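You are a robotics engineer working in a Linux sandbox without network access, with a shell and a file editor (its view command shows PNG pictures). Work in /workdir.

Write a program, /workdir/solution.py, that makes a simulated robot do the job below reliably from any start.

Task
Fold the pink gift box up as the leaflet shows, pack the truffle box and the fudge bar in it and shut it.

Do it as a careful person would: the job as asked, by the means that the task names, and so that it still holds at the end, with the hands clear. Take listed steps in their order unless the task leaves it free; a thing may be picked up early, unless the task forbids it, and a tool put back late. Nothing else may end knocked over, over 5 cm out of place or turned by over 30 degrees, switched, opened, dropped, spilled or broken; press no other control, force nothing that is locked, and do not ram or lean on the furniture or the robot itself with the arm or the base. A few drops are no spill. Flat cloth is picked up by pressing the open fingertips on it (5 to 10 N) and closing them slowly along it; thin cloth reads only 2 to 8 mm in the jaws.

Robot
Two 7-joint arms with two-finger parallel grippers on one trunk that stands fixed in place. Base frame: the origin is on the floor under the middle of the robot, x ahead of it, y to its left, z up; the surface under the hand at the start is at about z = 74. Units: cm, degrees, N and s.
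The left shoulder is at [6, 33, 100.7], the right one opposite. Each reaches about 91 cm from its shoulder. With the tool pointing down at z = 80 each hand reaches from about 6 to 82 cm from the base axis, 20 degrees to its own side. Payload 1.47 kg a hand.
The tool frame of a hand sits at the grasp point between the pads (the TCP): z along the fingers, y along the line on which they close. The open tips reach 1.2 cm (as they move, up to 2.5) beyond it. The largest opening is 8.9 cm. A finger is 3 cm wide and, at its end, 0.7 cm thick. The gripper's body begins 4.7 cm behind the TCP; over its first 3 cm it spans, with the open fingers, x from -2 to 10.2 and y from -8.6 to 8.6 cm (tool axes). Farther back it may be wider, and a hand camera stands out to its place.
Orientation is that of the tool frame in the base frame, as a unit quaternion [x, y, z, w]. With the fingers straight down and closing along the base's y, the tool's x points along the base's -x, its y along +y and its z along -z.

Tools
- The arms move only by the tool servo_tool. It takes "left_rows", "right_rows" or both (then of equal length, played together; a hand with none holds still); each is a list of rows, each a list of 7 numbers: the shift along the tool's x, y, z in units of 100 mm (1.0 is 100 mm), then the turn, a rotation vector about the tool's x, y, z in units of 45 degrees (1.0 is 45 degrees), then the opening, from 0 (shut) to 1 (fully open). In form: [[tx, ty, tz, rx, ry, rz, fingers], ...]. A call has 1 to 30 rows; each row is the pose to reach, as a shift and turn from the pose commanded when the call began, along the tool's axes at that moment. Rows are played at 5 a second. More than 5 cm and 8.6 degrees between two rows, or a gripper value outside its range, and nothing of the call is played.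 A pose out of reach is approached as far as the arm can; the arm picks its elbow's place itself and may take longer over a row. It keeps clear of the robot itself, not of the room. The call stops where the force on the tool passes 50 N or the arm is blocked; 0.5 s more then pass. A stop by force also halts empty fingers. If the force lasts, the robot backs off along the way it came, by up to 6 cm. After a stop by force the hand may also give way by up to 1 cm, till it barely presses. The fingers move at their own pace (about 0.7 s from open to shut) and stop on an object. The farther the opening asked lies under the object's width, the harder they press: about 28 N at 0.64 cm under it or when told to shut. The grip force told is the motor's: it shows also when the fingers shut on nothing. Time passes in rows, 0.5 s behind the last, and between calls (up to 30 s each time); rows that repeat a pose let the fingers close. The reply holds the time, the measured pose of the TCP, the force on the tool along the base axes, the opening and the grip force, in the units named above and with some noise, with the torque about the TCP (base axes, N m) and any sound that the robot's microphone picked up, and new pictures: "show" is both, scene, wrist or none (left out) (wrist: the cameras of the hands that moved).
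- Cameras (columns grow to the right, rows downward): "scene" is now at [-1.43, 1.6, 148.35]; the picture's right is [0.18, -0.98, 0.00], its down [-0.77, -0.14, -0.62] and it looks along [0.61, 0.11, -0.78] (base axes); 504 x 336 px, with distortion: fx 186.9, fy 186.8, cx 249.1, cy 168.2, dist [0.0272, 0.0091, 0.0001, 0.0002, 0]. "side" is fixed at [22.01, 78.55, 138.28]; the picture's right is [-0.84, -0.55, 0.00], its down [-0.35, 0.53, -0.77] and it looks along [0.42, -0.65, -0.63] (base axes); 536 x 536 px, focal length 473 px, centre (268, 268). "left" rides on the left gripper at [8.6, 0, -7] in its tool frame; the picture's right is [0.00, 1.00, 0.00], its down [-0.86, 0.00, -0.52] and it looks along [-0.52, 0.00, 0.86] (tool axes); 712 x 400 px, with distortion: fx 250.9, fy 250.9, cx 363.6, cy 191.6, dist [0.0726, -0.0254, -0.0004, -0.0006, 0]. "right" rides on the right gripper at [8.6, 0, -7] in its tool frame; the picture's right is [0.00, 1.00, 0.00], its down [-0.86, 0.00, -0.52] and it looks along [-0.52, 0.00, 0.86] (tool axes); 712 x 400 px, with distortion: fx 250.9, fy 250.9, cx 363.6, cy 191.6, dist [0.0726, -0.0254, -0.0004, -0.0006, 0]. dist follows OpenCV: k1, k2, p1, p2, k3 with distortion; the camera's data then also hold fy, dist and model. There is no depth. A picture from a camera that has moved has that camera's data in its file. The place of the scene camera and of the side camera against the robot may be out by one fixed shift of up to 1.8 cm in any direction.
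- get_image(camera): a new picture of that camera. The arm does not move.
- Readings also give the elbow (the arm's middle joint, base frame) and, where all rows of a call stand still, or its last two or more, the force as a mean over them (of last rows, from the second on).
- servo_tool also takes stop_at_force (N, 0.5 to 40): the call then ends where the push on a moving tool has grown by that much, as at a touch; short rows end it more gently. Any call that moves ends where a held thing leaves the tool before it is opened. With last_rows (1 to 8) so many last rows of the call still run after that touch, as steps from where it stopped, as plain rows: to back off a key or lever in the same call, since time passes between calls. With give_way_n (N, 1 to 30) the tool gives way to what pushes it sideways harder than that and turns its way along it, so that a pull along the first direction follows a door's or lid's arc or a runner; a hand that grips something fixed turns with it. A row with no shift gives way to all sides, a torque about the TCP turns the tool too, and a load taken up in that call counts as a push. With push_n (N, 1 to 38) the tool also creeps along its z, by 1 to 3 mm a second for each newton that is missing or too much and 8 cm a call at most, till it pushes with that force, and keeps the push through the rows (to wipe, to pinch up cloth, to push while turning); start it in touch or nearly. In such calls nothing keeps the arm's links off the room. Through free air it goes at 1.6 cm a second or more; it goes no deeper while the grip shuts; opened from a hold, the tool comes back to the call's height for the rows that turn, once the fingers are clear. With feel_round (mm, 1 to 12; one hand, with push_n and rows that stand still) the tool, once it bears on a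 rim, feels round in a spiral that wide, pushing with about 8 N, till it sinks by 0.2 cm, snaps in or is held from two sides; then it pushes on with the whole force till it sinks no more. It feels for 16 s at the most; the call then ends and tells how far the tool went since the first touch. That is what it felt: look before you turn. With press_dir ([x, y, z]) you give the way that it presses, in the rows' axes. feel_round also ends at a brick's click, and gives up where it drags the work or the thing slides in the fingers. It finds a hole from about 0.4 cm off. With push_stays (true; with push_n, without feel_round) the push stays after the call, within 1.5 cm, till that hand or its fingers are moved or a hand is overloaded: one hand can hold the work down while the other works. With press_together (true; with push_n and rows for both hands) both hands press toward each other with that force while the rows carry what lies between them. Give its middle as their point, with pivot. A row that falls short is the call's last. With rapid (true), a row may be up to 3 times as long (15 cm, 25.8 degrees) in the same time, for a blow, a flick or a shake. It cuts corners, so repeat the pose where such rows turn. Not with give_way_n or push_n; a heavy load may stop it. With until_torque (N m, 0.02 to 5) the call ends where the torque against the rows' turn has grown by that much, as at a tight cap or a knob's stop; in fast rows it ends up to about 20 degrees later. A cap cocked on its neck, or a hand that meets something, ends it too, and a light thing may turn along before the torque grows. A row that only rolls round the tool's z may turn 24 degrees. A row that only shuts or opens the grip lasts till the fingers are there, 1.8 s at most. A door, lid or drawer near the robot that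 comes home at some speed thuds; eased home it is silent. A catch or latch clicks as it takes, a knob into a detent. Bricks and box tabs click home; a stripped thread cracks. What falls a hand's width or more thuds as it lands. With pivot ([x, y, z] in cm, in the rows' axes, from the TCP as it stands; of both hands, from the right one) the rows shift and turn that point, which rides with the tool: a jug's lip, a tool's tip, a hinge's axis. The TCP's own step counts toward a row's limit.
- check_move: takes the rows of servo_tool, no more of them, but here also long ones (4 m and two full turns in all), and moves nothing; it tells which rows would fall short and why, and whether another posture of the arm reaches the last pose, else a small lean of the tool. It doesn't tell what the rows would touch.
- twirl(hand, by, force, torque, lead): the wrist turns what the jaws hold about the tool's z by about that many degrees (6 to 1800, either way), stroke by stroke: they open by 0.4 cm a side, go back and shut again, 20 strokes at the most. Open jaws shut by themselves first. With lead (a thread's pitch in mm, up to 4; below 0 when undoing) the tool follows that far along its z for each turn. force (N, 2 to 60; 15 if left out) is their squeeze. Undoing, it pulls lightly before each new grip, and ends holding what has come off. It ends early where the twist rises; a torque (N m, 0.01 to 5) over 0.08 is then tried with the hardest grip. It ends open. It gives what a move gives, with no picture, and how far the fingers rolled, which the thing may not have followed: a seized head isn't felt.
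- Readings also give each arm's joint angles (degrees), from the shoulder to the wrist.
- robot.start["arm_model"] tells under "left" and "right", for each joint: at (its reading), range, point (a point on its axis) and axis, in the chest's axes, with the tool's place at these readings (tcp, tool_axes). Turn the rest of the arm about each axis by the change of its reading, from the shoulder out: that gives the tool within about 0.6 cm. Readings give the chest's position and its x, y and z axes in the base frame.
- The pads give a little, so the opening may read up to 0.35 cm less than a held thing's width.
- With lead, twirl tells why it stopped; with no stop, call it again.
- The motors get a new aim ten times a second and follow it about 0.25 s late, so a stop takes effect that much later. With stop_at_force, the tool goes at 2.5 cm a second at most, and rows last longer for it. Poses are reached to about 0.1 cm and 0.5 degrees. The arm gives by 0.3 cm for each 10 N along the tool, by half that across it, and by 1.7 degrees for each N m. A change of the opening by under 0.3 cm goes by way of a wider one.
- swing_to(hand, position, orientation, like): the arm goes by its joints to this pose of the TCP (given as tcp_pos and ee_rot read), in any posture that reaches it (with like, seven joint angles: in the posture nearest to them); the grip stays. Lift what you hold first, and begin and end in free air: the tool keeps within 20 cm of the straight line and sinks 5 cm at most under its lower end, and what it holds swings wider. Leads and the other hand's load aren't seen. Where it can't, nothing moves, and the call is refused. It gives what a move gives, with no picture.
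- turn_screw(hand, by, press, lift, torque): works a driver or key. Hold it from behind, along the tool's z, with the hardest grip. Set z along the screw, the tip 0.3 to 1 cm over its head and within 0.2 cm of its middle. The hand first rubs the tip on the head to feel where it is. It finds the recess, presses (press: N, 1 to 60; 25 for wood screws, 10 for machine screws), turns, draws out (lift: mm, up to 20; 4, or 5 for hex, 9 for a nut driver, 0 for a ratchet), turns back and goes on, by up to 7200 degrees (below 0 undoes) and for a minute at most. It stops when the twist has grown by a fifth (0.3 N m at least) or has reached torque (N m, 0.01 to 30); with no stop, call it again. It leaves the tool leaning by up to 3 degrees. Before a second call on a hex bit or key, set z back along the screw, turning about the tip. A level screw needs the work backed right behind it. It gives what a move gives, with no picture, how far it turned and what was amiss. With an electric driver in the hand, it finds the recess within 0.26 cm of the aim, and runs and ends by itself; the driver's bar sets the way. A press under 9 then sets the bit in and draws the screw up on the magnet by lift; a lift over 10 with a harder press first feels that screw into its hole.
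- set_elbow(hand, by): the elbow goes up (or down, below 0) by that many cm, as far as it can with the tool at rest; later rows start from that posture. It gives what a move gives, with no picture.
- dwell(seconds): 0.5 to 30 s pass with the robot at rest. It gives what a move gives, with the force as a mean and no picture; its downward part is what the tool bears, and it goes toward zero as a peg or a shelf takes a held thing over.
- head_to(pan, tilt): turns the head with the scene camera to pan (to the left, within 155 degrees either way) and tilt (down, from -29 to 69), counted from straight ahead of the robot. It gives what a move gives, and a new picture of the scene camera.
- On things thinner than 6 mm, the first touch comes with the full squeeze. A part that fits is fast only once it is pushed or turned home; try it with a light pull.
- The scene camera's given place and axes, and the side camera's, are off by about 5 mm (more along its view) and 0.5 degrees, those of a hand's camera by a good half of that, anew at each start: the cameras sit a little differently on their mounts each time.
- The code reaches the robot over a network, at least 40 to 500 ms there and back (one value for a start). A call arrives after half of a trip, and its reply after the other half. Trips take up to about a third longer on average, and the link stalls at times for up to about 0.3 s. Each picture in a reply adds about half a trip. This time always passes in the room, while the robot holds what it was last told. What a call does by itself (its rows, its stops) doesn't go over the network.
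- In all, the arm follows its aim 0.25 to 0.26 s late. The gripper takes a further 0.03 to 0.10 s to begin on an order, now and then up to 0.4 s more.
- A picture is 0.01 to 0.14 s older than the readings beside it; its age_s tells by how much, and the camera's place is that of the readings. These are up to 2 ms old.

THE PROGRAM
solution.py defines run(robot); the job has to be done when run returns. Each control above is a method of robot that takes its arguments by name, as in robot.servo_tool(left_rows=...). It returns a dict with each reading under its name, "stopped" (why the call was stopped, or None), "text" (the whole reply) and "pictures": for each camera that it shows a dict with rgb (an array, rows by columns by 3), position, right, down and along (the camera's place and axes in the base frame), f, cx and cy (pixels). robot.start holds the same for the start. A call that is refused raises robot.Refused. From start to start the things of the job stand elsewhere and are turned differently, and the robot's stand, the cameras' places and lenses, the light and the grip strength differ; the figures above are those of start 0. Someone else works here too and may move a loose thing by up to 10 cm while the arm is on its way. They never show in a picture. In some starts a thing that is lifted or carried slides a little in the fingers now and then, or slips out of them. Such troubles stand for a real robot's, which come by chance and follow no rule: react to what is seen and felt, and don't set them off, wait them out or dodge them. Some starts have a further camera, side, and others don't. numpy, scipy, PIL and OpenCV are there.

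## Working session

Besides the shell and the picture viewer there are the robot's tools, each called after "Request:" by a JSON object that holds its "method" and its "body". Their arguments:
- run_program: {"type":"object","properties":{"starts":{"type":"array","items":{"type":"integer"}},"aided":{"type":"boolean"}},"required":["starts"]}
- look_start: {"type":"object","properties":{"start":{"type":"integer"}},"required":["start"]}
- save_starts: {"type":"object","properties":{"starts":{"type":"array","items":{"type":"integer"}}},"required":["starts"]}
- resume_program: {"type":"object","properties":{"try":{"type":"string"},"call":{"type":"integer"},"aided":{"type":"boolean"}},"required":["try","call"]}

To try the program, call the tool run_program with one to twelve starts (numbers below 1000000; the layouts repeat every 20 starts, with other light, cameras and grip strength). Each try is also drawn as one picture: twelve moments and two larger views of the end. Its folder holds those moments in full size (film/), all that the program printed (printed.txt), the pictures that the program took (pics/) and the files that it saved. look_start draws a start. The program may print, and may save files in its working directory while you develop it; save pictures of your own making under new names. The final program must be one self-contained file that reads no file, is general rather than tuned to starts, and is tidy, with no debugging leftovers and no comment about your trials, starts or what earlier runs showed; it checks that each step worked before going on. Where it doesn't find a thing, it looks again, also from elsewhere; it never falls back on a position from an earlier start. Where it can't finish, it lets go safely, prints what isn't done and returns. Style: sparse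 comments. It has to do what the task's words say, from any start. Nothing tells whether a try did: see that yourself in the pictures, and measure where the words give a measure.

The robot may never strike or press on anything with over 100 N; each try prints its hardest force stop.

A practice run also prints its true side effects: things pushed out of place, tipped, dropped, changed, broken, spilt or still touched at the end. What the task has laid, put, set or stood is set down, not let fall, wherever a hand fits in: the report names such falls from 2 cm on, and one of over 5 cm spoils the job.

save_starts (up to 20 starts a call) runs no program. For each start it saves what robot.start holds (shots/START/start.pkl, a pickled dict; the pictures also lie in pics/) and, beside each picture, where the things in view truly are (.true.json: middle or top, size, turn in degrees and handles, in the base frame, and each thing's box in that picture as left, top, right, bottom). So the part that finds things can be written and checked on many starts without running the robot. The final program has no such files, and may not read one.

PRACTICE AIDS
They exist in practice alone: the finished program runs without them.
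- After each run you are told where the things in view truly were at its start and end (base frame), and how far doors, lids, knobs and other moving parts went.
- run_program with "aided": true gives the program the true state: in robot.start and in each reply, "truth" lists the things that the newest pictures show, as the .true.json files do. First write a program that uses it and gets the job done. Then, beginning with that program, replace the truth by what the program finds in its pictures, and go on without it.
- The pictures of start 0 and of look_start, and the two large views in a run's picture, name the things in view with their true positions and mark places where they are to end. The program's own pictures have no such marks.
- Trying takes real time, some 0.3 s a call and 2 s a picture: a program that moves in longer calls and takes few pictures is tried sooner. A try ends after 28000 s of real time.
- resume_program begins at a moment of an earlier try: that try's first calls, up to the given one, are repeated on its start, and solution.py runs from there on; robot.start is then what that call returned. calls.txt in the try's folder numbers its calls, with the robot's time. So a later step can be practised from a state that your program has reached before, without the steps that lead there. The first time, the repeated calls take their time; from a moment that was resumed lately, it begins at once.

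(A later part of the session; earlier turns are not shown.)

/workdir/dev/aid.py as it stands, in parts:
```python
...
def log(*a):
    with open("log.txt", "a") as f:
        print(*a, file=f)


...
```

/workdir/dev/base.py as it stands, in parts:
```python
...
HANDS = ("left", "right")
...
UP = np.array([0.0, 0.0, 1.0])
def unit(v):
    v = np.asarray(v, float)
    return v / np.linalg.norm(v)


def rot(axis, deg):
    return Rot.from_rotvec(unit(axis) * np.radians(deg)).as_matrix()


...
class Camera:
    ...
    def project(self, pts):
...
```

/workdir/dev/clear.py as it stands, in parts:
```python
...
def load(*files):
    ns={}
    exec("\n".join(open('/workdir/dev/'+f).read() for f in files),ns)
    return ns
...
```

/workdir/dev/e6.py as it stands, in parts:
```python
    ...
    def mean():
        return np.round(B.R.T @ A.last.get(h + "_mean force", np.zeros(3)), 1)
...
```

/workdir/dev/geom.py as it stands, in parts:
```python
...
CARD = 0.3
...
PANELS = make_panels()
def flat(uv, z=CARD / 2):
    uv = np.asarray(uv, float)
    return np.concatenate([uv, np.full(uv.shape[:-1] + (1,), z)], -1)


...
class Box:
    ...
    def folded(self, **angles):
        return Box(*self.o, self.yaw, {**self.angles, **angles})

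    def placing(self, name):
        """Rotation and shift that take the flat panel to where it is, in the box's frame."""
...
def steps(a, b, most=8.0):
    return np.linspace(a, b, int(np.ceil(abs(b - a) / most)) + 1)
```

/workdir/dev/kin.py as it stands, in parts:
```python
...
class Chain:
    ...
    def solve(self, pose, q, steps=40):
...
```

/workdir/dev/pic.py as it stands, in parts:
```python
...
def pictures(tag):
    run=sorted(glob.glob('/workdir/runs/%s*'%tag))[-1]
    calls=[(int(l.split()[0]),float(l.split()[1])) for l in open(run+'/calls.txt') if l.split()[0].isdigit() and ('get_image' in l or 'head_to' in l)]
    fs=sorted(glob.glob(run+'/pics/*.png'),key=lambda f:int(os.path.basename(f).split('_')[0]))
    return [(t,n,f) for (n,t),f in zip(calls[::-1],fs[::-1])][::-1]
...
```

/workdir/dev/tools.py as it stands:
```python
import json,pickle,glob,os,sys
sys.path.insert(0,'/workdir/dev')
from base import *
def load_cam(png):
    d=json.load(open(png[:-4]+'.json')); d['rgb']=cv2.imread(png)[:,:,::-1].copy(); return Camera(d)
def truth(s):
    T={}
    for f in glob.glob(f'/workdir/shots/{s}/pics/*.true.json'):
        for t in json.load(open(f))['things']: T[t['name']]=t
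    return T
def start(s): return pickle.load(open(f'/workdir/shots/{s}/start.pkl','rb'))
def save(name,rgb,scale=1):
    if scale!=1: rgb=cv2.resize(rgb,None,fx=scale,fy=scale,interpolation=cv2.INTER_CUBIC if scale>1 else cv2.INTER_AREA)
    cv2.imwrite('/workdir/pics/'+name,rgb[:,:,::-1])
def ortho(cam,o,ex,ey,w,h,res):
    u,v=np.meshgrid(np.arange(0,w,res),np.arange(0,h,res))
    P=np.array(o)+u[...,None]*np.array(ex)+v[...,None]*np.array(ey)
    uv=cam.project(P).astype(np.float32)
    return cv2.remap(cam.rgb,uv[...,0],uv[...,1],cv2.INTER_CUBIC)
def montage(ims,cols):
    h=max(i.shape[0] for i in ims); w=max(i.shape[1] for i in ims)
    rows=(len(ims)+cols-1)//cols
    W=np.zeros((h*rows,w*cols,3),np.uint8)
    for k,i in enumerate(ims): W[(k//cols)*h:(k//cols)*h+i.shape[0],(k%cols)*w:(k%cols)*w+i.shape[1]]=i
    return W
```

View /workdir/pics/a.png

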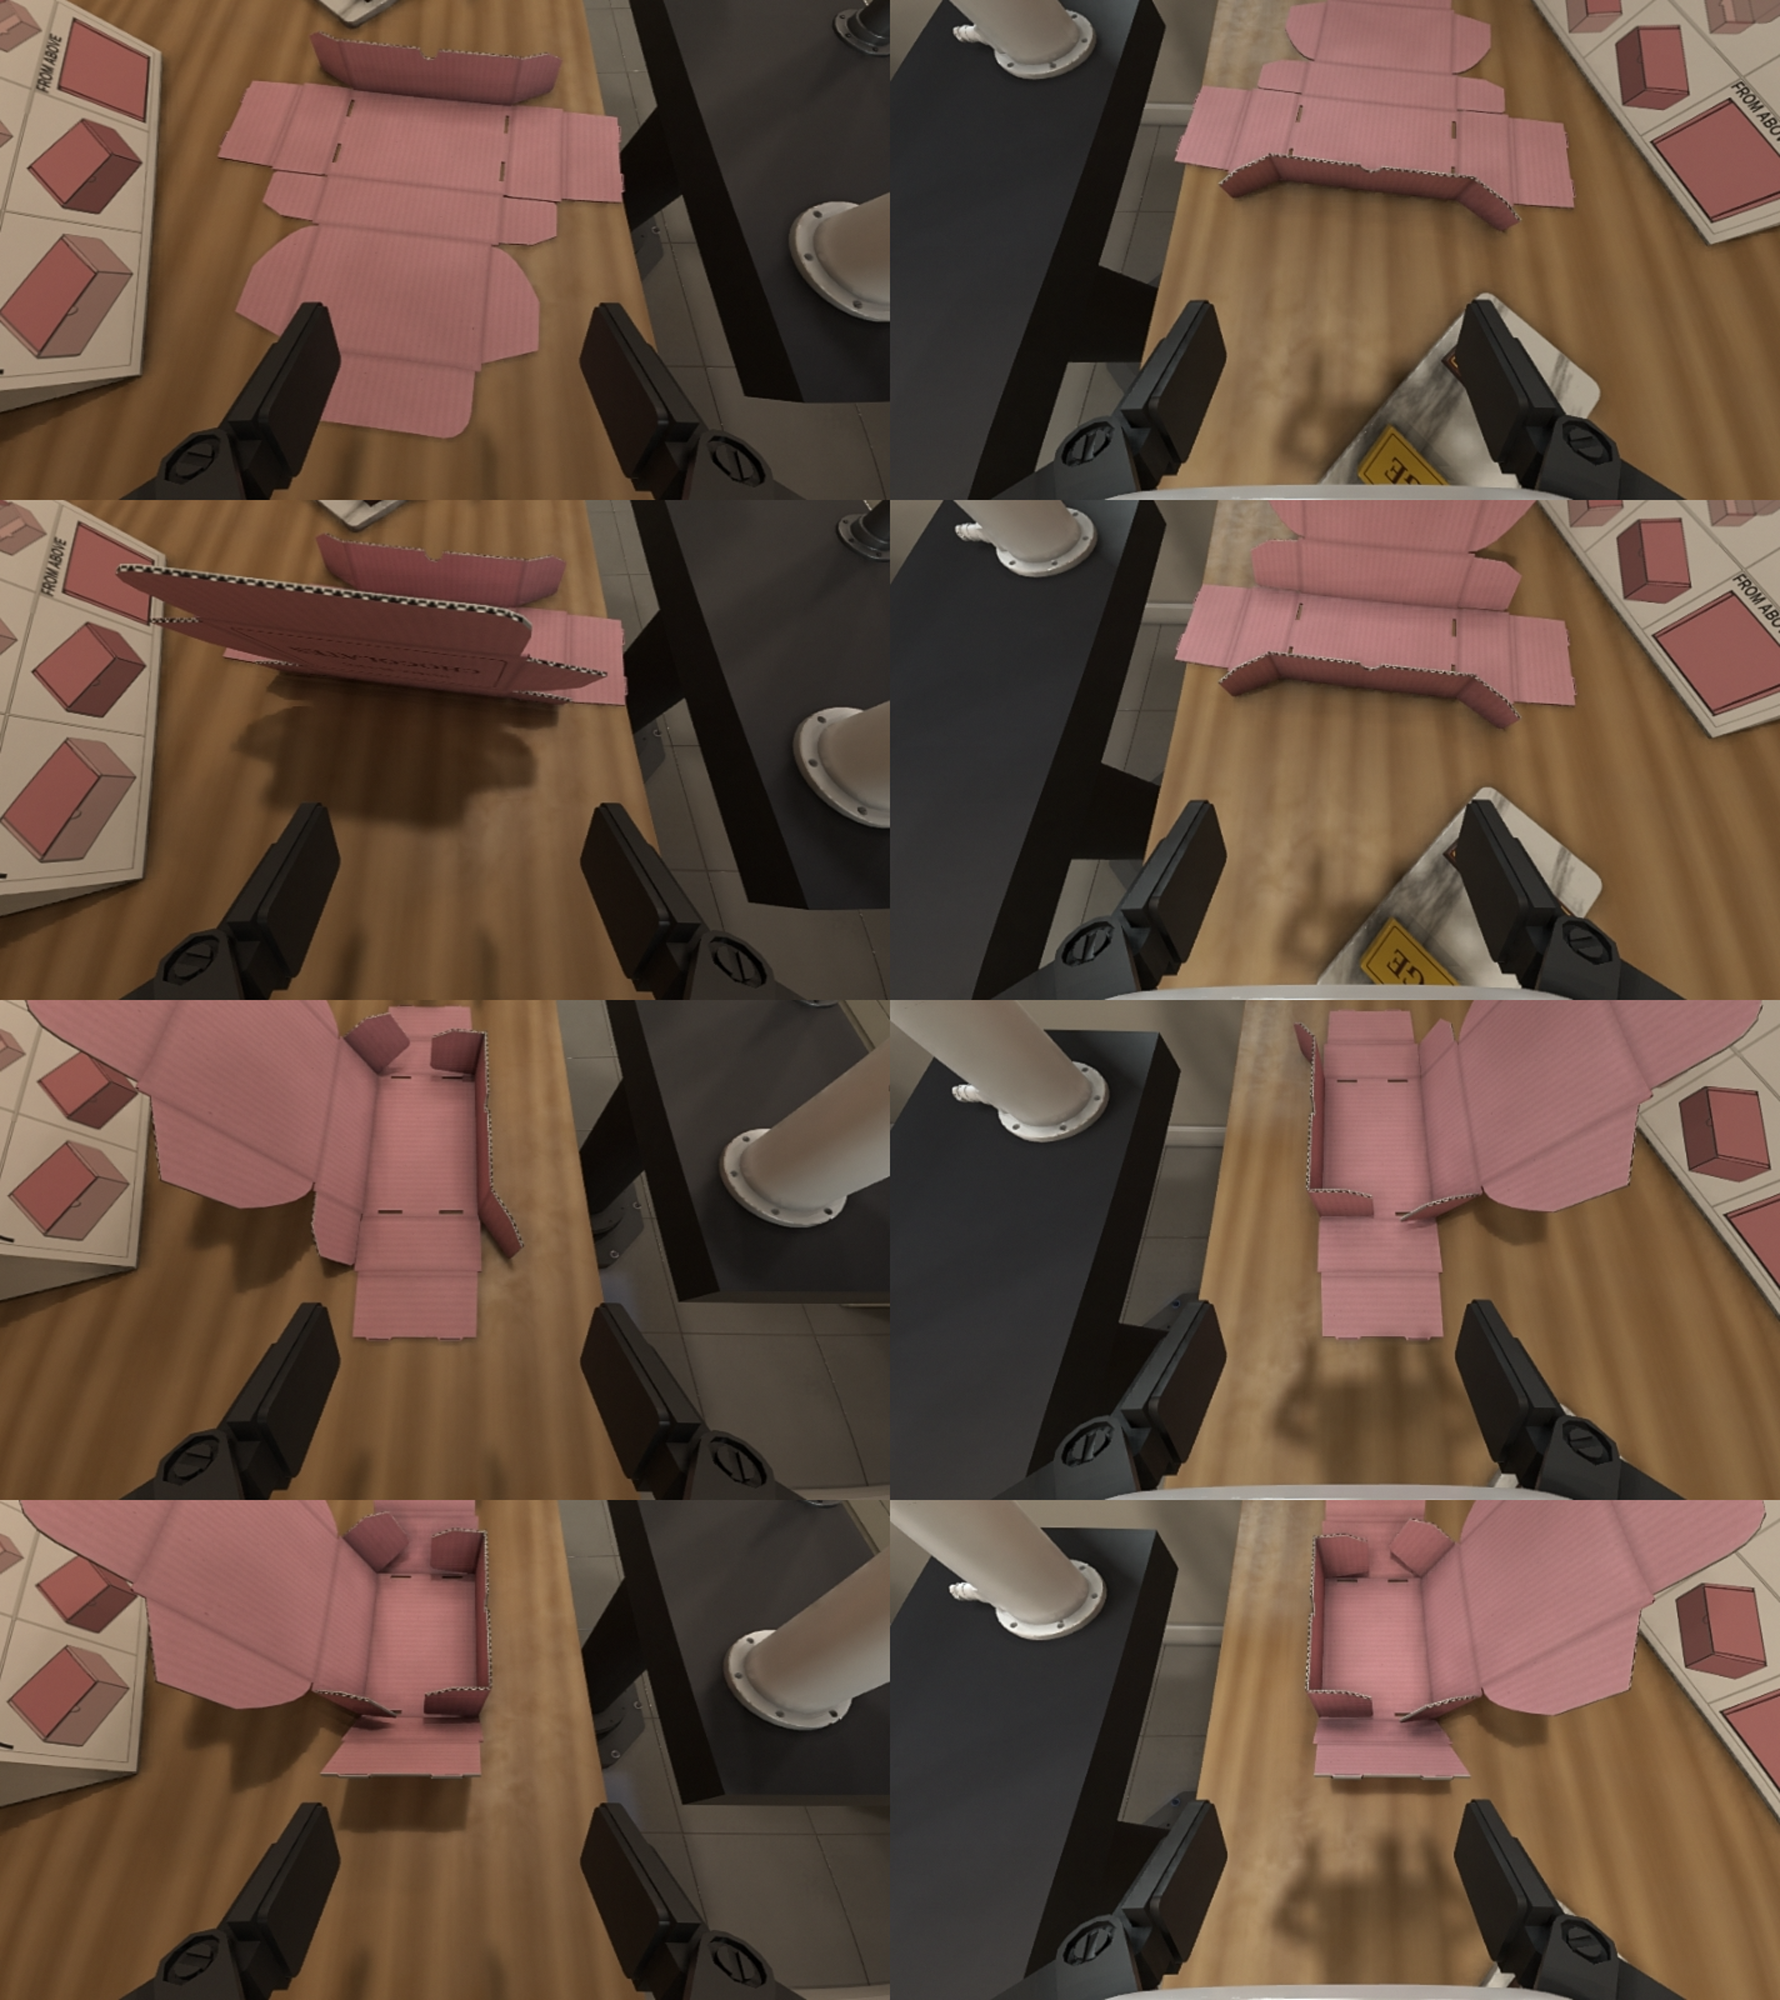

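```bash
cd /workdir/dev; ls /workdir/runs/024*/pics | head -4; cat /workdir/runs/024*/pics/100_left.json; python3 - <<'EOF'
from tools import *
st=start(3); print(st.keys()); print({k:(v if k!='rgb' else v.shape) for k,v in st['pictures']['left'].items()})
for s in range(20):
    st=start(s); print(s,np.round(st['left_tcp_pos']),np.round(st['right_tcp_pos']),np.round(st['left_ee_rot'],1),st['head pan, tilt'],round(st['pictures']['left']['f']),round(st['pictures']['scene']['f']))
EOF
```

```text
077_right.json
077_right.png
078_left.json
078_left.png
{"position": [46.94, 43.49, 106.88], "right": [-1.0, 0.0041, -0.0016], "down": [0.0044, 0.9337, -0.3581], "along": [0.0001, -0.3581, -0.9337], "f": 250.9, "cx": 363.6, "cy": 191.6, "fy": 250.9, "dist": [0.0726, -0.0254, -0.0004, -0.0006, 0], "model": "radial", "age_s": 0.024}dict_keys(['stopped', 'text', 't', 'left_tcp_pos', 'left_ee_rot', 'left_wrist_force', 'left_moment', 'left_gripper_width', 'left_finger_force', 'left_joint angles', 'left_elbow', 'right_tcp_pos', 'right_ee_rot', 'right_wrist_force', 'right_moment', 'right_gripper_width', 'right_finger_force', 'right_joint angles', 'right_elbow', 'chest position', 'chest axes', 'head pan, tilt', 'pictures', 'arm_model'])
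{'position': array([ 46.73,  21.05, 105.69]), 'right': array([-9.0e-04,  1.0e+00,  1.2e-03]), 'down': array([8.565e-01, 2.000e-04, 5.163e-01]), 'along': array([ 0.5163,  0.0014, -0.8565]), 'f': 250.9, 'cx': 363.6, 'cy': 191.6, 'fy': 250.9, 'dist': array([ 0.0726, -0.0254, -0.0004, -0.0006,  0.    ]), 'model': 'radial', 'age_s': 0.025, 'rgb': (400, 712, 3)}
0 [ 37.  28. 108.] [ 46.  -6. 103.] [-0.  1.  0.  0.] [10.4, 51.4] 251 187
1 [ 43.  18. 103.] [ 44. -68.  99.] [0. 1. 0. 0.] [-5.1, 54.7] 251 237
2 [ 37.  13. 107.] [ 50. -28.  98.] [0. 1. 0. 0.] [-8.7, 53.8] 251 197
3 [55. 21. 99.] [ 33. -62. 101.] [-0.  1.  0.  0.] [-12.1, 57.7] 251 233
4 [ 43.  17. 104.] [ 42. -20. 106.] [0. 1. 0. 0.] [-1.9, 53.3] 251 201
5 [ 40.  24. 107.] [ 51. -10.  98.] [-0.  1.  0.  0.] [4.6, 52.9] 251 215
6 [ 39.  25. 108.] [ 51. -59.  97.] [-0.  1.  0.  0.] [5.9, 47.7] 251 231
7 [ 42.  27. 102.] [ 44. -15. 100.] [0. 1. 0. 0.] [6.5, 53.7] 251 221
8 [ 43.  18. 105.] [ 45. -13. 104.] [0. 1. 0. 0.] [9.1, 57.7] 251 221
9 [ 38.  26. 108.] [ 39.  -4. 106.] [0. 1. 0. 0.] [17.2, 52.5] 251 254
10 [46. 28. 98.] [ 44. -14. 100.] [-0.  1.  0.  0.] [2.5, 52.3] 251 233
11 [ 42.  19. 101.] [ 42. -19. 108.] [0. 1. 0. 0.] [3.3, 55.2] 251 202
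12 [ 43.  17. 103.] [ 43. -17. 100.] [0. 1. 0. 0.] [-4.4, 59.3] 251 238
13 [ 37.  28. 108.] [ 46.  -7. 103.] [0. 1. 0. 0.] [12.8, 58.0] 251 202
14 [ 40.  23. 104.] [ 45. -13. 102.] [0. 1. 0. 0.] [10.5, 54.9] 251 239
15 [ 39.   5. 108.] [ 38. -26. 108.] [0. 1. 0. 0.] [-9.3, 54.0] 251 186
16 [ 45.   9. 104.] [ 38. -26. 108.] [0. 1. 0. 0.] [-14.6, 58.8] 251 191
17 [ 47.  22. 100.] [ 45. -11. 105.] [0. 1. 0. 0.] [5.2, 54.6] 251 186
18 [45. 12. 98.] [ 42. -19. 107.] [-0.  1.  0.  0.] [-4.2, 53.1] 251 262
19 [ 42.  19. 103.] [ 44. -15. 103.] [-0.  1.  0.  0.] [2.5, 54.0] 251 230
```

```bash
cd /workdir/dev; cat > t2.py <<'EOF'
from tools import *
from clear import load
ns=load('base.py','kin.py','motion.py','geom.py'); globals().update(ns)
np.set_printoptions(precision=2,suppress=True,linewidth=200)
def chroma(rgb):
    l=np.log(rgb.astype(np.float32)+6); return np.stack([l[...,0]-l[...,1],l[...,2]-l[...,1],l[...,1]],-1)
for s in range(0,20,2):
    T=truth(s); st=start(s); b=T['pink gift box']; box=Box(*b['centre'][:2],74,b['yaw'])
    out=[]
    for c in ('scene','left'):
        cam=Camera(st['pictures'][c]); ch=chroma(cv2.GaussianBlur(cam.rgb,(0,0),1))
        g=np.stack(np.meshgrid(np.linspace(-9,9,20),np.linspace(-11,22,30)),-1).reshape(-1,2)
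        def at(P):
            uv=np.round(cam.project(P)).astype(int); ok=(uv>=0).all(1)&(uv<cam.rgb.shape[1::-1]).all(1); return ch[uv[ok,1],uv[ok,0]]
        p=at(box.at(flat(g))); w=at(np.array([(x,y,74) for x in np.arange(42,70,1.) for y in np.arange(-25,70,1.)]))
        w=w[w[:,1]<-0.25]; p=p[p[:,0]>0.2]
        if len(p) and len(w): out.append('%s pink %s sd %s wood %s sd %s'%(c,np.median(p,0),p[:,:2].std(0),np.median(w,0),w[:,:2].std(0)))
    print(s,' | '.join(out))
EOF
python3 t2.py
```

```text
0 scene pink [0.34 0.   4.73] sd [0.01 0.01] wood [ 0.25 -0.39  4.52] sd [0.03 0.1 ] | left pink [ 0.32 -0.01  4.95] sd [0.01 0.01] wood [ 0.25 -0.39  4.74] sd [0.03 0.11]
2 scene pink [0.27 0.07 4.72] sd [0.01 0.01] wood [ 0.17 -0.31  4.39] sd [0.02 0.02] | left pink [0.27 0.09 4.75] sd [0.01 0.01] wood [ 0.18 -0.29  4.44] sd [0.03 0.02]
4 scene pink [0.36 0.02 4.57] sd [0.02 0.01] wood [ 0.26 -0.36  4.33] sd [0.02 0.07] | left pink [0.33 0.01 4.65] sd [0.02 0.01] wood [ 0.23 -0.37  4.41] sd [0.02 0.09]
6 scene pink [ 0.33 -0.04  5.09] sd [0.01 0.01] wood [ 0.27 -0.42  4.71] sd [0.02 0.04] | left pink [ 0.32 -0.03  4.98] sd [0.01 0.01] wood [ 0.26 -0.43  4.58] sd [0.02 0.06]
8 scene pink [ 0.34 -0.04  4.77] sd [0.01 0.01] wood [ 0.26 -0.42  4.43] sd [0.03 0.09] | left pink [ 0.38 -0.05  5.03] sd [0.01 0.01] wood [ 0.31 -0.43  4.68] sd [0.02 0.11]
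10 scene pink [ 0.4  -0.02  4.37] sd [0.01 0.01] wood [ 0.3  -0.43  3.97] sd [0.03 0.12] | left pink [ 0.38 -0.07  4.76] sd [0.01 0.01] wood [ 0.28 -0.45  4.39] sd [0.03 0.09]
12 scene pink [0.32 0.03 4.61] sd [0.01 0.01] wood [ 0.22 -0.36  4.3 ] sd [0.01 0.02] | left pink [0.33 0.01 4.76] sd [0.01 0.01] wood [ 0.24 -0.37  4.48] sd [0.01 0.02]
14 scene pink [ 0.39 -0.02  4.55] sd [0.02 0.03] wood [ 0.27 -0.39  4.33] sd [0.03 0.1 ] | left pink [ 0.38 -0.01  4.68] sd [0.02 0.02] wood [ 0.27 -0.38  4.47] sd [0.04 0.09]
16 scene pink [0.29 0.04 4.62] sd [0.02 0.01] wood [ 0.2  -0.36  4.33] sd [0.01 0.03] | left pink [ 0.36 -0.01  4.84] sd [0.02 0.02] wood [ 0.28 -0.39  4.65] sd [0.02 0.03]
18 scene pink [ 0.4  -0.03  4.55] sd [0.02 0.01] wood [ 0.3  -0.42  4.32] sd [0.02 0.07] | left pink [ 0.39 -0.05  4.74] sd [0.01 0.01] wood [ 0.29 -0.42  4.51] sd [0.02 0.08]
```

```bash
cd /workdir/dev; python3 - <<'EOF'
s=open('base.py').read()
s=s.replace('''def rot(axis, deg):
    return Rot.from_rotvec(unit(axis) * np.radians(deg)).as_matrix()
''','''def rot(axis, deg):
    return cv2.Rodrigues(unit(axis) * np.radians(deg))[0]
''')
open('base.py','w').write(s)
EOF
cat > eyes.py <<'EOF'


NAMES = list(PANELS)
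MAP_CORNER, MAP_STEP = np.array([-25.0, -14.0]), 0.05


def carried_by(name):
    """The panel and all that hang on it."""
    return [name] + [n for child in NAMES if PANELS[child][0] == name for n in carried_by(child)]


def draw_blank():
    labels = np.full((930, 1000), -1, np.int16)
    for i, name in enumerate(NAMES):
        cv2.fillPoly(labels, [np.round((np.array(PANELS[name][3]) - MAP_CORNER) / MAP_STEP).astype(np.int32)], i)
    return labels


LABELS = draw_blank()
MOVES = {name: np.isin(NAMES, carried_by(name)) for name in NAMES}


def label_at(uv):
    cell = np.clip(np.round((uv - MAP_CORNER) / MAP_STEP), 0, np.array(LABELS.shape[::-1]) - 1).astype(int)
    return LABELS[cell[..., 1], cell[..., 0]]


def sample_outlines():
    rows = []
    for i, name in enumerate(NAMES):
        shape = np.array(PANELS[name][3], float)
        for a, b in zip(shape, np.roll(shape, -1, 0)):
            n = int(round(np.linalg.norm(b - a) / 0.9))
            rows += [(i, *(a + (b - a) * (k + 0.5) / n), z, *unit(b - a), 0) for k in range(n) for z in (0, CARD)]
    rows = np.array(rows)
    return rows[:, 0].astype(int), rows[:, 1:4], rows[:, 4:]


EDGE_PANEL, EDGE_POINT, EDGE_WAY = sample_outlines()
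FACE_POINT = flat([p for p in product(np.arange(-23, 24, 2.3), np.arange(-12, 31, 2.3)) if label_at(np.array(p)) >= 0])
FACE_PANEL = label_at(FACE_POINT[:, :2])


def placed(box):
    R, t = map(np.array, zip(*[box.placing(name) for name in NAMES]))
    return box.R @ R, box.at(t)


def first_hit(R, t, origin, rays):
    """How far each ray goes to the card, and whether it ends on a face rather than a cut edge."""
    o, d = np.einsum("pji,pj->pi", R, origin - t)[:, None], rays @ R
    near = np.where(o[..., 2] > CARD / 2, CARD, 0.0)
    depths = []
    for z in (near, CARD / 2, CARD - near):
        s = (z - o[..., 2]) / np.where(np.abs(d[..., 2]) > 1e-6, d[..., 2], 1e-6)
        hit = label_at(o[..., :2] + s[..., None] * d[..., :2]) == np.arange(len(NAMES))[:, None]
        depths.append(np.where(hit & (s > 0), s, np.inf).min(0))
    depth = np.min(depths, 0)
    return depth, depths[0] < depth + 0.6


def sample(image, uv, border=0.0):
    flat_uv = np.asarray(uv, np.float32).reshape(-1, 2)
    padded = np.pad(flat_uv, ((0, -len(flat_uv) % 1000), (0, 0))).reshape(-1, 1000, 2)
    values = cv2.remap(image, padded, None, cv2.INTER_LINEAR, borderValue=border)
    return values.reshape(-1, *image.shape[2:])[:len(flat_uv)].reshape(*np.shape(uv)[:-1], *image.shape[2:])


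class View(Camera):
    """A picture, with how pink and how wooden each pixel is."""

    def __init__(self, name, picture, mount):
        super().__init__(picture)
        self.name, self.told = name, (self.pos, self.R)
        self.set_mount(mount)
        light = np.log(cv2.GaussianBlur(self.rgb.astype(np.float32), (0, 0), 0.7) + 6)
        self.red, self.blue, self.bright = light[..., 0] - light[..., 1], light[..., 2] - light[..., 1], light[..., 1]
        self.pink = np.clip(0.5 + (self.red + self.blue - 0.13) / 0.3, 0, 1)
        self.wood = np.clip((-self.blue - 0.17) / 0.1, 0, 1) * np.clip((self.red - 0.08) / 0.05, 0, 1) * (1 - self.pink)
        self.evidence = 1.25 * self.pink - 0.75 * self.wood - 0.25

    def set_mount(self, mount):
        pos, R = self.told
        self.pos, self.R = pos + R @ mount[:3], R @ cv2.Rodrigues(mount[3:])[0]

    def inside(self, uv, margin=3):
        return ((uv > margin) & (uv < np.array(self.rgb.shape[1::-1]) - 1 - margin)).all(-1)


def find_edges(view, R, t, span, panels=None):
    """Where the card should end in the picture, and how far from there it does (pixels along the normal)."""
    keep = np.ones(len(EDGE_PANEL), bool) if panels is None else panels[EDGE_PANEL]
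    panel = EDGE_PANEL[keep]
    points = np.einsum("nij,nj->ni", R[panel], EDGE_POINT[keep]) + t[panel]
    ways = np.einsum("nij,nj->ni", R[panel], EDGE_WAY[keep])
    far = np.linalg.norm(points - view.pos, axis=1)
    rays = (points - view.pos) / far[:, None]
    across = np.cross(rays, ways)
    length = np.linalg.norm(across, axis=1)
    across /= length[:, None] + 1e-9
    uv, pixel = view.project(points), 1 / view.K[0, 0]
    (depth_a, pink_a), (depth_b, pink_b) = [first_hit(R, t, view.pos, rays + s * 0.6 * pixel * across) for s in (-1, 1)]
    use = (pink_a != pink_b) & (np.minimum(depth_a, depth_b) > far - 1.0) & (length > 0.3) & view.inside(uv, 5)
    across *= np.where(pink_a, 1, -1)[:, None]
    panel, points, far, across, uv = panel[use], points[use], far[use], across[use], uv[use]
    step = view.project(points + (far * pixel)[:, None] * across) - uv
    offsets = np.arange(-span - 1.5, span + 1.6, 0.5)
    profile = sample(view.pink, uv[:, None] + offsets[:, None] * step[:, None], np.nan)
    drop = np.nan_to_num(profile[:, :-4] - profile[:, 4:])
    offsets = offsets[2:-2]
    best = 1 + (drop * np.exp(-0.5 * (offsets / span) ** 2))[:, 1:-1].argmax(1)
    left, peak, right = (drop[np.arange(len(best)), best + k] for k in (-1, 0, 1))
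    found = offsets[best] + 0.5 * np.clip((right - left) / np.maximum(2 * (2 * peak - left - right), 1e-3), -1, 1)
    return panel, points, across / (far * pixel)[:, None], found, np.clip((peak - 0.2) / 0.4, 0, 1)


def fit(views, box, free, mounts=None, spans=(12, 9, 6, 4, 3, 2, 2)):
    """Move the box and the free creases (name: doubt in degrees) until the outlines meet the pictures.

    With mounts, also the table's height and how the cameras sit."""
    cameras = list(mounts or ())
    doubt = np.array([3, 3, 0.5 if mounts else 1e-4, 5, *free.values()]
                     + [d for name in cameras for d in [0.3 if name in HANDS else 1.5] * 3 + [0.008] * 3], float)
    x = np.r_[box.o, box.yaw, [box.angles.get(name, 0.0) for name in free], [m for name in cameras for m in mounts[name]]]
    prior = np.r_[x[:4 + len(free)], np.zeros(6 * len(cameras))]
    for span in spans:
        R, t = placed(box)
        H, g = np.diag(doubt ** -2), (prior - x) / doubt ** 2
        for view in views:
            panel, points, normal, found, sure = find_edges(view, R, t, span)
            J = np.zeros((len(found), len(x)))
            J[:, :3], J[:, 3] = normal, np.radians(np.cross(points - box.o, normal)[:, 2])
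            for k, name in enumerate(free):
                crease = box.crease(name)
                J[:, 4 + k] = MOVES[name][panel] * np.radians(np.cross(points - box.at(crease.o), normal) @ box.R @ crease.axis)
            if view.name in cameras:
                k = 4 + len(free) + 6 * cameras.index(view.name)
                J[:, k:k + 3], J[:, k + 3:k + 6] = -normal @ view.R, -np.cross(points - view.pos, normal) @ view.R
            weight = sure / (1 + (found / (0.35 * span)) ** 2) / 2
            H, g = H + (J.T * weight) @ J, g + (J.T * weight) @ found
        x = x + np.linalg.solve(H, g)
        box = Box(*x[:4], {**box.angles, **dict(zip(free, x[4:]))})
        for k, name in enumerate(cameras):
            mounts[name] = x[4 + len(free) + 6 * k:][:6]
        for view in views:
            if view.name in cameras:
                view.set_mount(mounts[view.name])
    return box


def support(views, box, name="base"):
    """How many points of the outline of a panel and of those it carries are seen in place, and how many should be."""
    R, t = placed(box)
    edges = [find_edges(view, R, t, 2.5, MOVES[name]) for view in views]
    return sum((sure * (np.abs(found) < 1.8)).sum() for *_, found, sure in edges), sum(len(e[0]) for e in edges)


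def search(views, box, reach_cm, reach_deg, step):
    """The place near by at which the box covers the most pink."""
    R, t = placed(box)
    points = np.einsum("nij,nj->ni", R[FACE_PANEL], FACE_POINT) + t[FACE_PANEL] - box.o
    shifts = np.arange(-reach_cm, reach_cm + 0.1, step)
    places = box.o + flat(list(product(shifts, shifts)), 0)
    turns = np.arange(-reach_deg, reach_deg + 0.1, 3 * step)
    score = np.array([sum(sample(v.evidence, v.project(places[:, None] + points @ rot(UP, turn).T)).mean(1) for v in views) for turn in turns])
    i, j = np.unravel_index(score.argmax(), score.shape)
    return Box(*places[j], box.yaw + turns[i], box.angles)


def scan(views, box, name, low, high):
    """The angle of one crease that agrees best with the pictures."""
    grids = []
    for view in views:
        uv = np.stack(np.meshgrid(*[np.arange(3.0, n, 6) for n in view.rgb.shape[1::-1]]), -1).reshape(-1, 2)
        rays = view.rays(uv)
        near = np.linalg.norm(np.cross(rays, box.at(box.crease(name).o) - view.pos), axis=1) / np.linalg.norm(rays, axis=1) < 27
        grids.append((rays[near], sample(view.evidence, uv[near])))
    scores, angles = [], steps(low, high, 4)
    for angle in angles:
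        trial = box.folded(**{name: angle})
        R, t = placed(trial)
        seen, expected = support(views, trial, name)
        covered = sum(evidence[np.isfinite(first_hit(R, t, v.pos, rays)[0])].sum() for v, (rays, evidence) in zip(views, grids))
        scores.append(covered + 1.5 * seen - 0.5 * expected - 0.03 * abs(angle - box.angles.get(name, 0)))
    return box.folded(**{name: angles[int(np.argmax(scores))]})
EOF
cat > vt.py <<'EOF'
from tools import *
from clear import load
import time
ns=load('base.py','kin.py','motion.py','geom.py','eyes.py'); globals().update(ns)
np.set_printoptions(precision=2,suppress=True,linewidth=200)
def view_of(png,mount=np.zeros(6)):
    d=json.load(open(png[:-4]+'.json')); d['rgb']=cv2.imread(png)[:,:,::-1].copy(); return View(png[:-4].split('_')[-1],d,mount)
def draw(v,box,k=2,span=2.5):
    im=cv2.resize(v.rgb,None,fx=k,fy=k,interpolation=cv2.INTER_CUBIC); R,t=placed(box)
    panel,P,n,f,s=find_edges(v,R,t,span)
    for p,ff,ss in zip(v.project(P),f,s):
        cv2.circle(im,tuple(np.round((p+.5)*k-.5).astype(int).tolist()),1,(0,255,0) if ss>.4 and abs(ff)<1 else (255,255,0) if ss>.4 else (0,0,255),-1)
    return im
def show(b): return '%s %.1f '%(b.o,b.yaw)+' '.join('%s=%.0f'%(''.join(w[0] for w in k.split()) if ' ' in k else k,a) for k,a in b.angles.items())
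EOF
cat > t2.py <<'EOF'
from vt import *
P='/workdir/runs/024_start7/pics/'
V=[view_of(P+'243_left.png'),view_of(P+'244_right.png')]
b=Box(47,27,74,-90,{'front':85,'back':60,'left outer':45,'right outer':45,'left front ear':87,'right front ear':87,'left back ear':72,'right back ear':72})
t=time.time(); f=fit(V,b,{k:10 for k in list(b.angles)+['lid']}); print(show(f),support(V,f),time.time()-t)
t=time.time(); print(show(search(V,Box(52,20,74,-80,b.angles),12,21,1.5)),time.time()-t)
for n,lo,hi in (('left back ear',-10,100),('left outer',0,90),('front',20,100)):
    t=time.time(); print(n,scan(V,f.folded(**{n:20}),n,lo,hi).angles[n],time.time()-t)
save('a.png',montage([draw(v,f) for v in V],1))
EOF
python3 t2.py
```

```text
[47.09 26.87 74.  ] -90.4 front=82 back=56 lo=45 ro=45 lfe=86 rfe=84 lbe=73 rbe=69 lid=3 (np.float32(308.7472), 434) 0.20757770538330078
[47.5 27.5 74. ] -92.0 front=85 back=60 lo=45 ro=45 lfe=87 rfe=87 lbe=72 rbe=72 0.18099451065063477
left back ear 72.5 0.9298279285430908
left outer 43.04347826086956 0.8829905986785889
front 84.0 0.5811340808868408
```

View /workdir/pics/a.png

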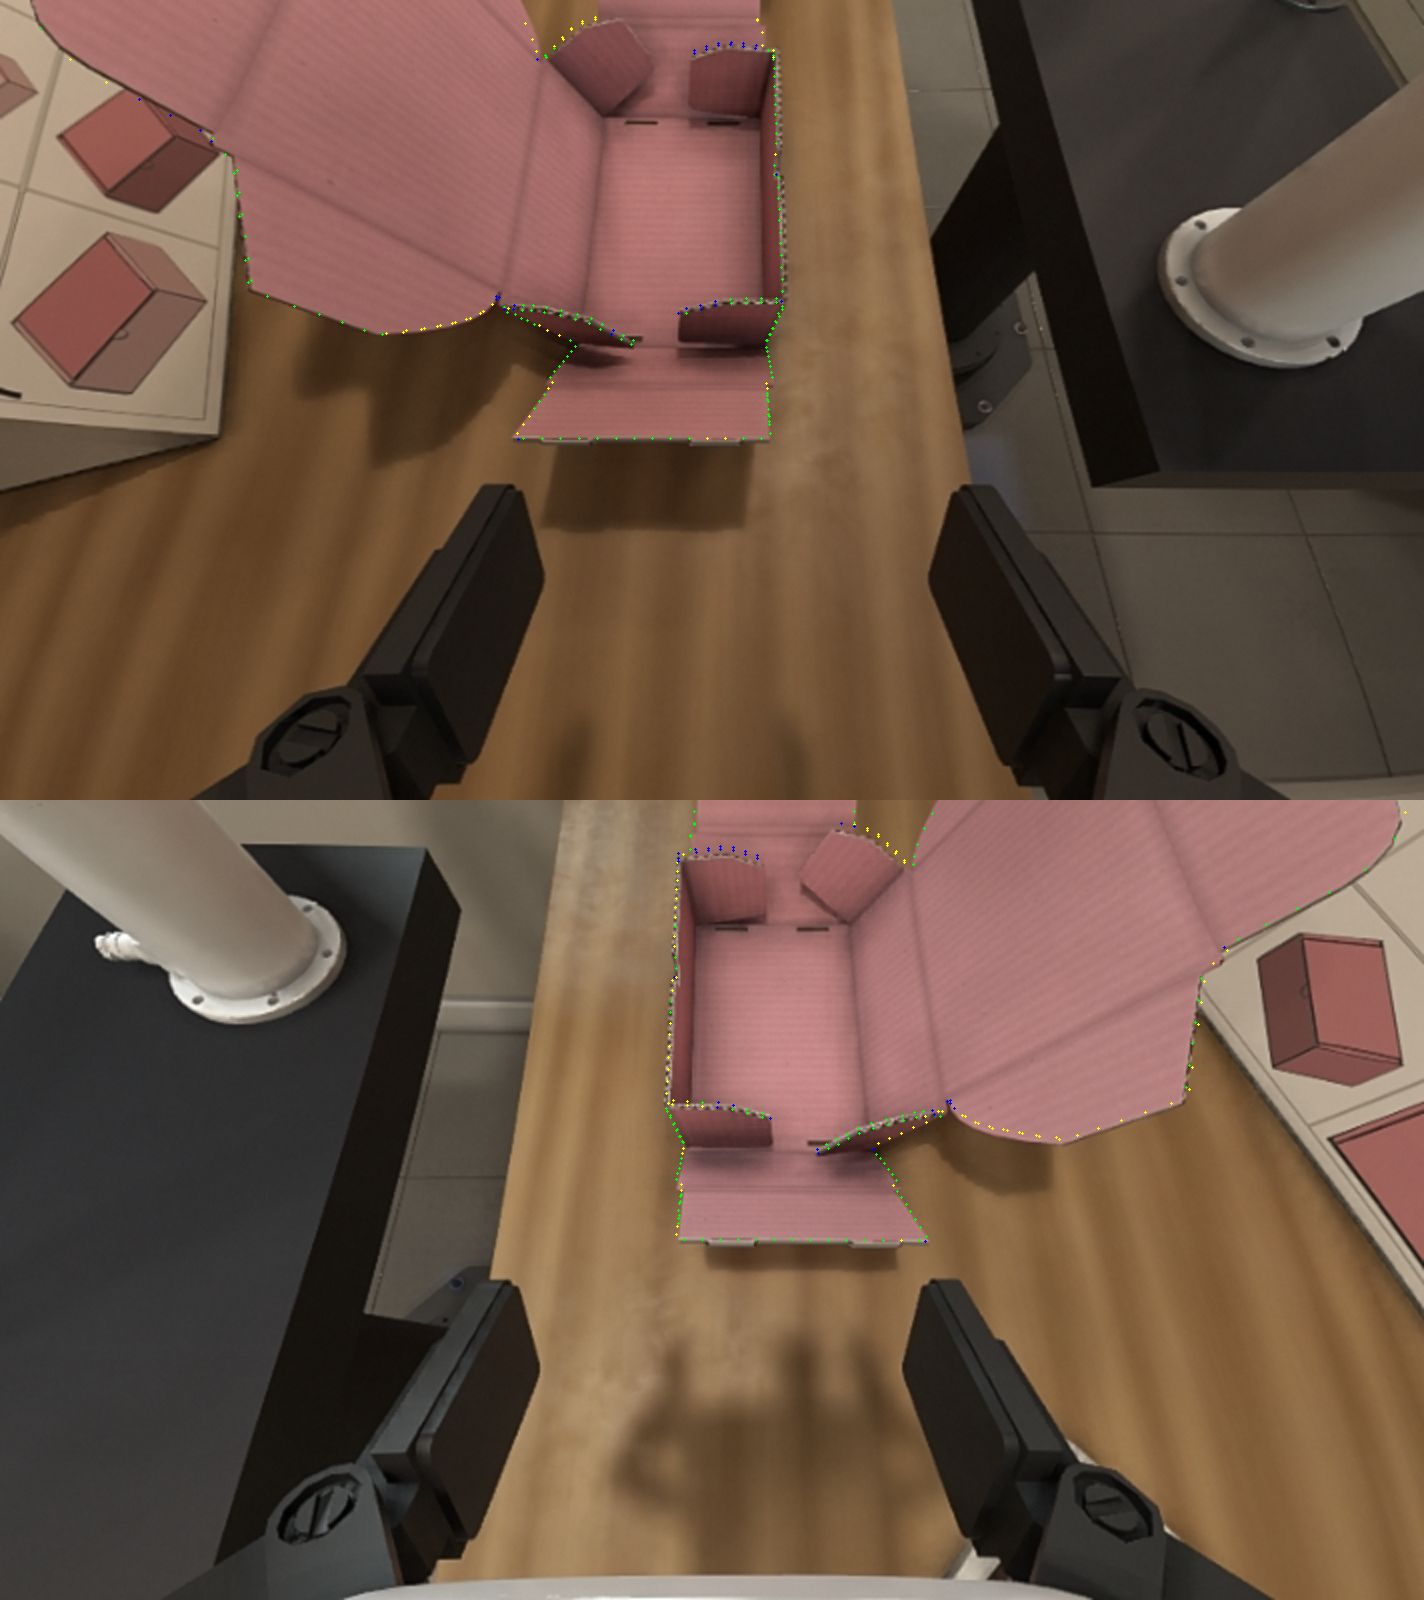

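```bash
cd /workdir/dev
for r in 025 026 027; do echo == $r; cut -c1-170 /workdir/runs/$r*/log.txt | grep -v "keys\|^left_\|^right_\|^chest\|^head" | head -48; done; cat e9.py e10.py
```

```text
== 025
start [t=310] Lo=44 Lt=1 Li=1 Lfe=87 Lbe=73 Ro=45 Rt=1 Ri=1 Rfe=87 Rbe=71
   ! {'left': 15.1} left hand out of reach, approached as far as the arm can: row 7 (row 7: the arm is stretched; short by 0.7 cm and 2.0 degrees)
STOP the left hand was held up
== 026
start [t=310] Lo=44 Lt=1 Li=1 Lfe=87 Lbe=73 Ro=45 Rt=1 Ri=1 Rfe=87 Rbe=71 moved [0.2, 0.4] -0.4
took left 0.26 [-0.1  0.5  1.2]
held [t=317] back=66 lid=2
lifted [t=323] Ro=91 Rt=8 Ri=7 Rfe=92 Rbe=92 moved [-0.3, -0.2] -1.1 f[1.2, -0.3, -0.2]
rolled 18 w5.19 [t=334] front=84 back=89 Lbe=85 Rt=70 Ri=28 Rfe=90 Rbe=90 lid=6 moved [-0.4, -0.4] -1.7 f[3.1, -0.8, 3.3]
rolled 24 w3.35 [t=337] front=86 Rt=96 Ri=47 moved [-0.2, -0.1] -1.0 f[2.3, 0.7, 3.9]
rolled 26 w2.49 [t=339] Rt=98 Ri=57 f[3.8, 2.4, 5.1]
rolled 28 w2.05 [t=340] Rt=92 Ri=71 f[2.1, 1.4, 3.4]
rolled 30 w1.95 [t=342] Rt=90 Ri=74 moved [0.1, -0.2] -0.5 f[-0.1, 2.3, 1.0]
pinched 1.79 [t=344] Lbe=83 Rt=83 Ri=84 moved [0.1, -0.2] -0.2 f[0.7, 2.0, 0.5]
pinched 1.77 [t=346] Ri=85 moved [0.0, -0.1] -0.5 f[0.7, 2.1, 0.3]
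pinched 0.94 [t=347] Rt=70 Ri=110 moved [-0.3, -0.2] -0.6 f[1.8, 1.4, 0.5]
pinched 0.94 [t=349]  moved [-0.1, -0.1] -0.4 f[4.9, 1.6, 5.1]
pinched 0.96 [t=351]  f[7.4, 0.7, 11.1]
pinched 1.67 [t=353] Rt=75 Ri=104 moved [0.1, 0.1] 1.1 f[2.8, 0.6, 1.6]
   reposture right [143.  51. -98. 131.  35.  39.  34.]
right rolled [t=363] Lo=39 Lw=1 Rt=76 moved [0.5, 0.7] 3.2
left [t=367] Ri=103 moved [0.1, -0.4] 1.6
took right 0.29 [-0.1 -0.1  0.1]
lifted [t=381] Lo=90 Lt=10 Li=8 Lfe=90 Lbe=90 f[-1.5, 0.5, -0.3]
rolled 18 w4.82 [t=390] Lt=83 Li=13 moved [0.1, 0.1] -0.5 f[-6.4, 0.3, 4.9]
rolled 24 w3.38 [t=393] Lt=93 Li=48 f[-5.2, -0.2, 5.8]
rolled 26 w2.51 [t=395] Lt=95 Li=60 f[-4.4, -0.0, 5.4]
rolled 28 w2.08 [t=396] Lt=93 Li=69 f[-4.2, -0.4, 5.7]
rolled 30 w2.05 [t=398] Lt=91 Li=71 f[-2.5, -0.4, 4.5]
pinched 1.99 [t=400] Lt=90 Li=74 f[-2.0, 0.8, 0.5]
pinched 1.82 [t=402] Lt=85 Li=81 moved [-0.1, -0.1] 0.3 tilt 1 f[0.4, 0.3, 0.3]
pinched 0.91 [t=405] Lo=90 Lt=70 Li=110 moved [0.2, -0.0] 0.3 f[-0.8, 0.9, 0.2]
pinched 0.91 [t=407]  f[-6.4, -3.5, 13.8]
pinched 0.91 [t=409]  f[-7.1, -5.1, 20.9]
pinched 1.62 [t=411] Lt=75 Li=104 f[-0.9, -0.1, -0.3]
   reposture left [-36. -25.   1. 153.  44.  30. -70.]
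left rolled [t=418] back=84 lid=0
left [t=422] 
== 027
start [t=422] Lo=90 Lt=76 Li=104 Lfe=90 Lbe=90 Lw=1 Ro=90 Rt=78 Ri=102 Rfe=90 Rbe=90 moved [-0.6, -0.8] -0.8
pressed 0.00 [t=429] front=89 back=84 f[-0.1, -0.0, 0.2]
   ! {'right': 0.2} heard: click, click
pressed -0.25 [t=430] Rt=80 Ri=99 f[0.5, -0.6, 2.6]
t: 432.0
right joints allow a turn about the tool's z of: [260.0, -170.0]
pressed -0.50 [t=432]  moved [0.4, -0.1] 0.8 f[-0.1, 0.3, 0.4]
pressed -0.80 [t=434]  moved [0.4, -0.1] 0.5 f[-0.2, 0.2, -0.1]
pressed -1.10 [t=435]  moved [0.6, -0.1] 0.8 f[-0.1, 0.1, -0.1]
up [t=437] 
parked [t=439] 
pressed 0.00 [t=444]  f[-0.3, -0.1, 0.1]
pressed -0.25 [t=446] Lt=77 Li=102 f[0.1, 0.2, -0.0]
t: 447.5
left joints allow a turn about the tool's z of: [40.0, -300.0]
pressed -0.50 [t=448] Lt=79 Li=100 f[0.2, -0.0, 2.3]
   ! {'left': 0.4} heard: click, click
pressed -0.80 [t=449] Lt=80 Li=99 tilt 1 f[1.5, -1.1, 8.9]
pressed -1.10 [t=451]  tilt 1 f[1.9, -3.6, 15.8]
up [t=453] 
parked [t=455] 


def run(robot):
    J = Job(robot)
    A = J.arms
    J.see("start", ("left", "scene"))
    hold = standing(14, 0, leaning([1, 0], 40))
    J.hover("right", hold)
    J.hold_down("right", hold, 20)
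    rest = J.rest
    for name, R, w in (("vertical shut", leaning([0, -1], 0), 0), ("vertical open", leaning([0, -1], 0), 8.9), ("vertical 3", leaning([0, -1], 0), 3),
                       ("lean y 3", leaning([0, -1], 3), 0), ("lean y 15", leaning([0, -1], 15), 0), ("lean x 15", leaning([-1, 0], 15, 90), 0)):
        q = touching([-6, 0, CARD], -UP, R, w)
        if name == "vertical shut":
            J.hover("left", q)
        J.move("left", [q.moved([0, 0, 2])] * 4)
        J.hold_down("left", q, 6)
        p = J.here("left")
        o = name
        for d in ([2, 0, 0], [0, 0, 0]):
            J.move("left", [p.moved(d)], cm=0.3)
            f = A.force("left")
            J.move("left", [p.moved(d)] * 4)
            m = A.mean_force("left")
            o += " | %s %.2f" % (np.round(m, 1), np.linalg.norm(m[:2]) / m[2])
        J.let_up("left")
        J.see(o, ("left",))
    J.rest = rest
    J.let_up("right")
    J.withdraw("right")
    for name, R, w in (("free vertical", leaning([0, -1], 0), 0), ("free open", leaning([0, -1], 0), 8.9), ("free lean", leaning([0, -1], 15), 0)):
        q = touching([0, 0, CARD], -UP, R, w)
        J.move("left", [q.moved([0, 0, 2])] * 4)
        J.hold_down("left", q, 10)
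        p = J.here("left")
        J.move("left", [p.moved([-4, 0, 0])], cm=0.6)
        J.move("left", [p.moved([-4, 0, 0])] * 4)
        m = A.mean_force("left")
        J.move("left", [J.here("left").moved([0, 0, 3])])
        J.see(name + " %s %.2f" % (np.round(m, 1), np.linalg.norm(m[:2]) / m[2]), ("left",))


@guarded
def run(J):
    take(J, "left", "lid", -8.8, 84, back=68)
    J.see("held")
    roll_side(J, "right", back=91, lid=J.box.angles["lid"] + 2)
    leave(J, "left")
    J.see("left")
    take(J, "right", "front", 5, 35, front=89)
    roll_side(J, "left", front=89)
    leave(J, "right")
    J.see("left")
```

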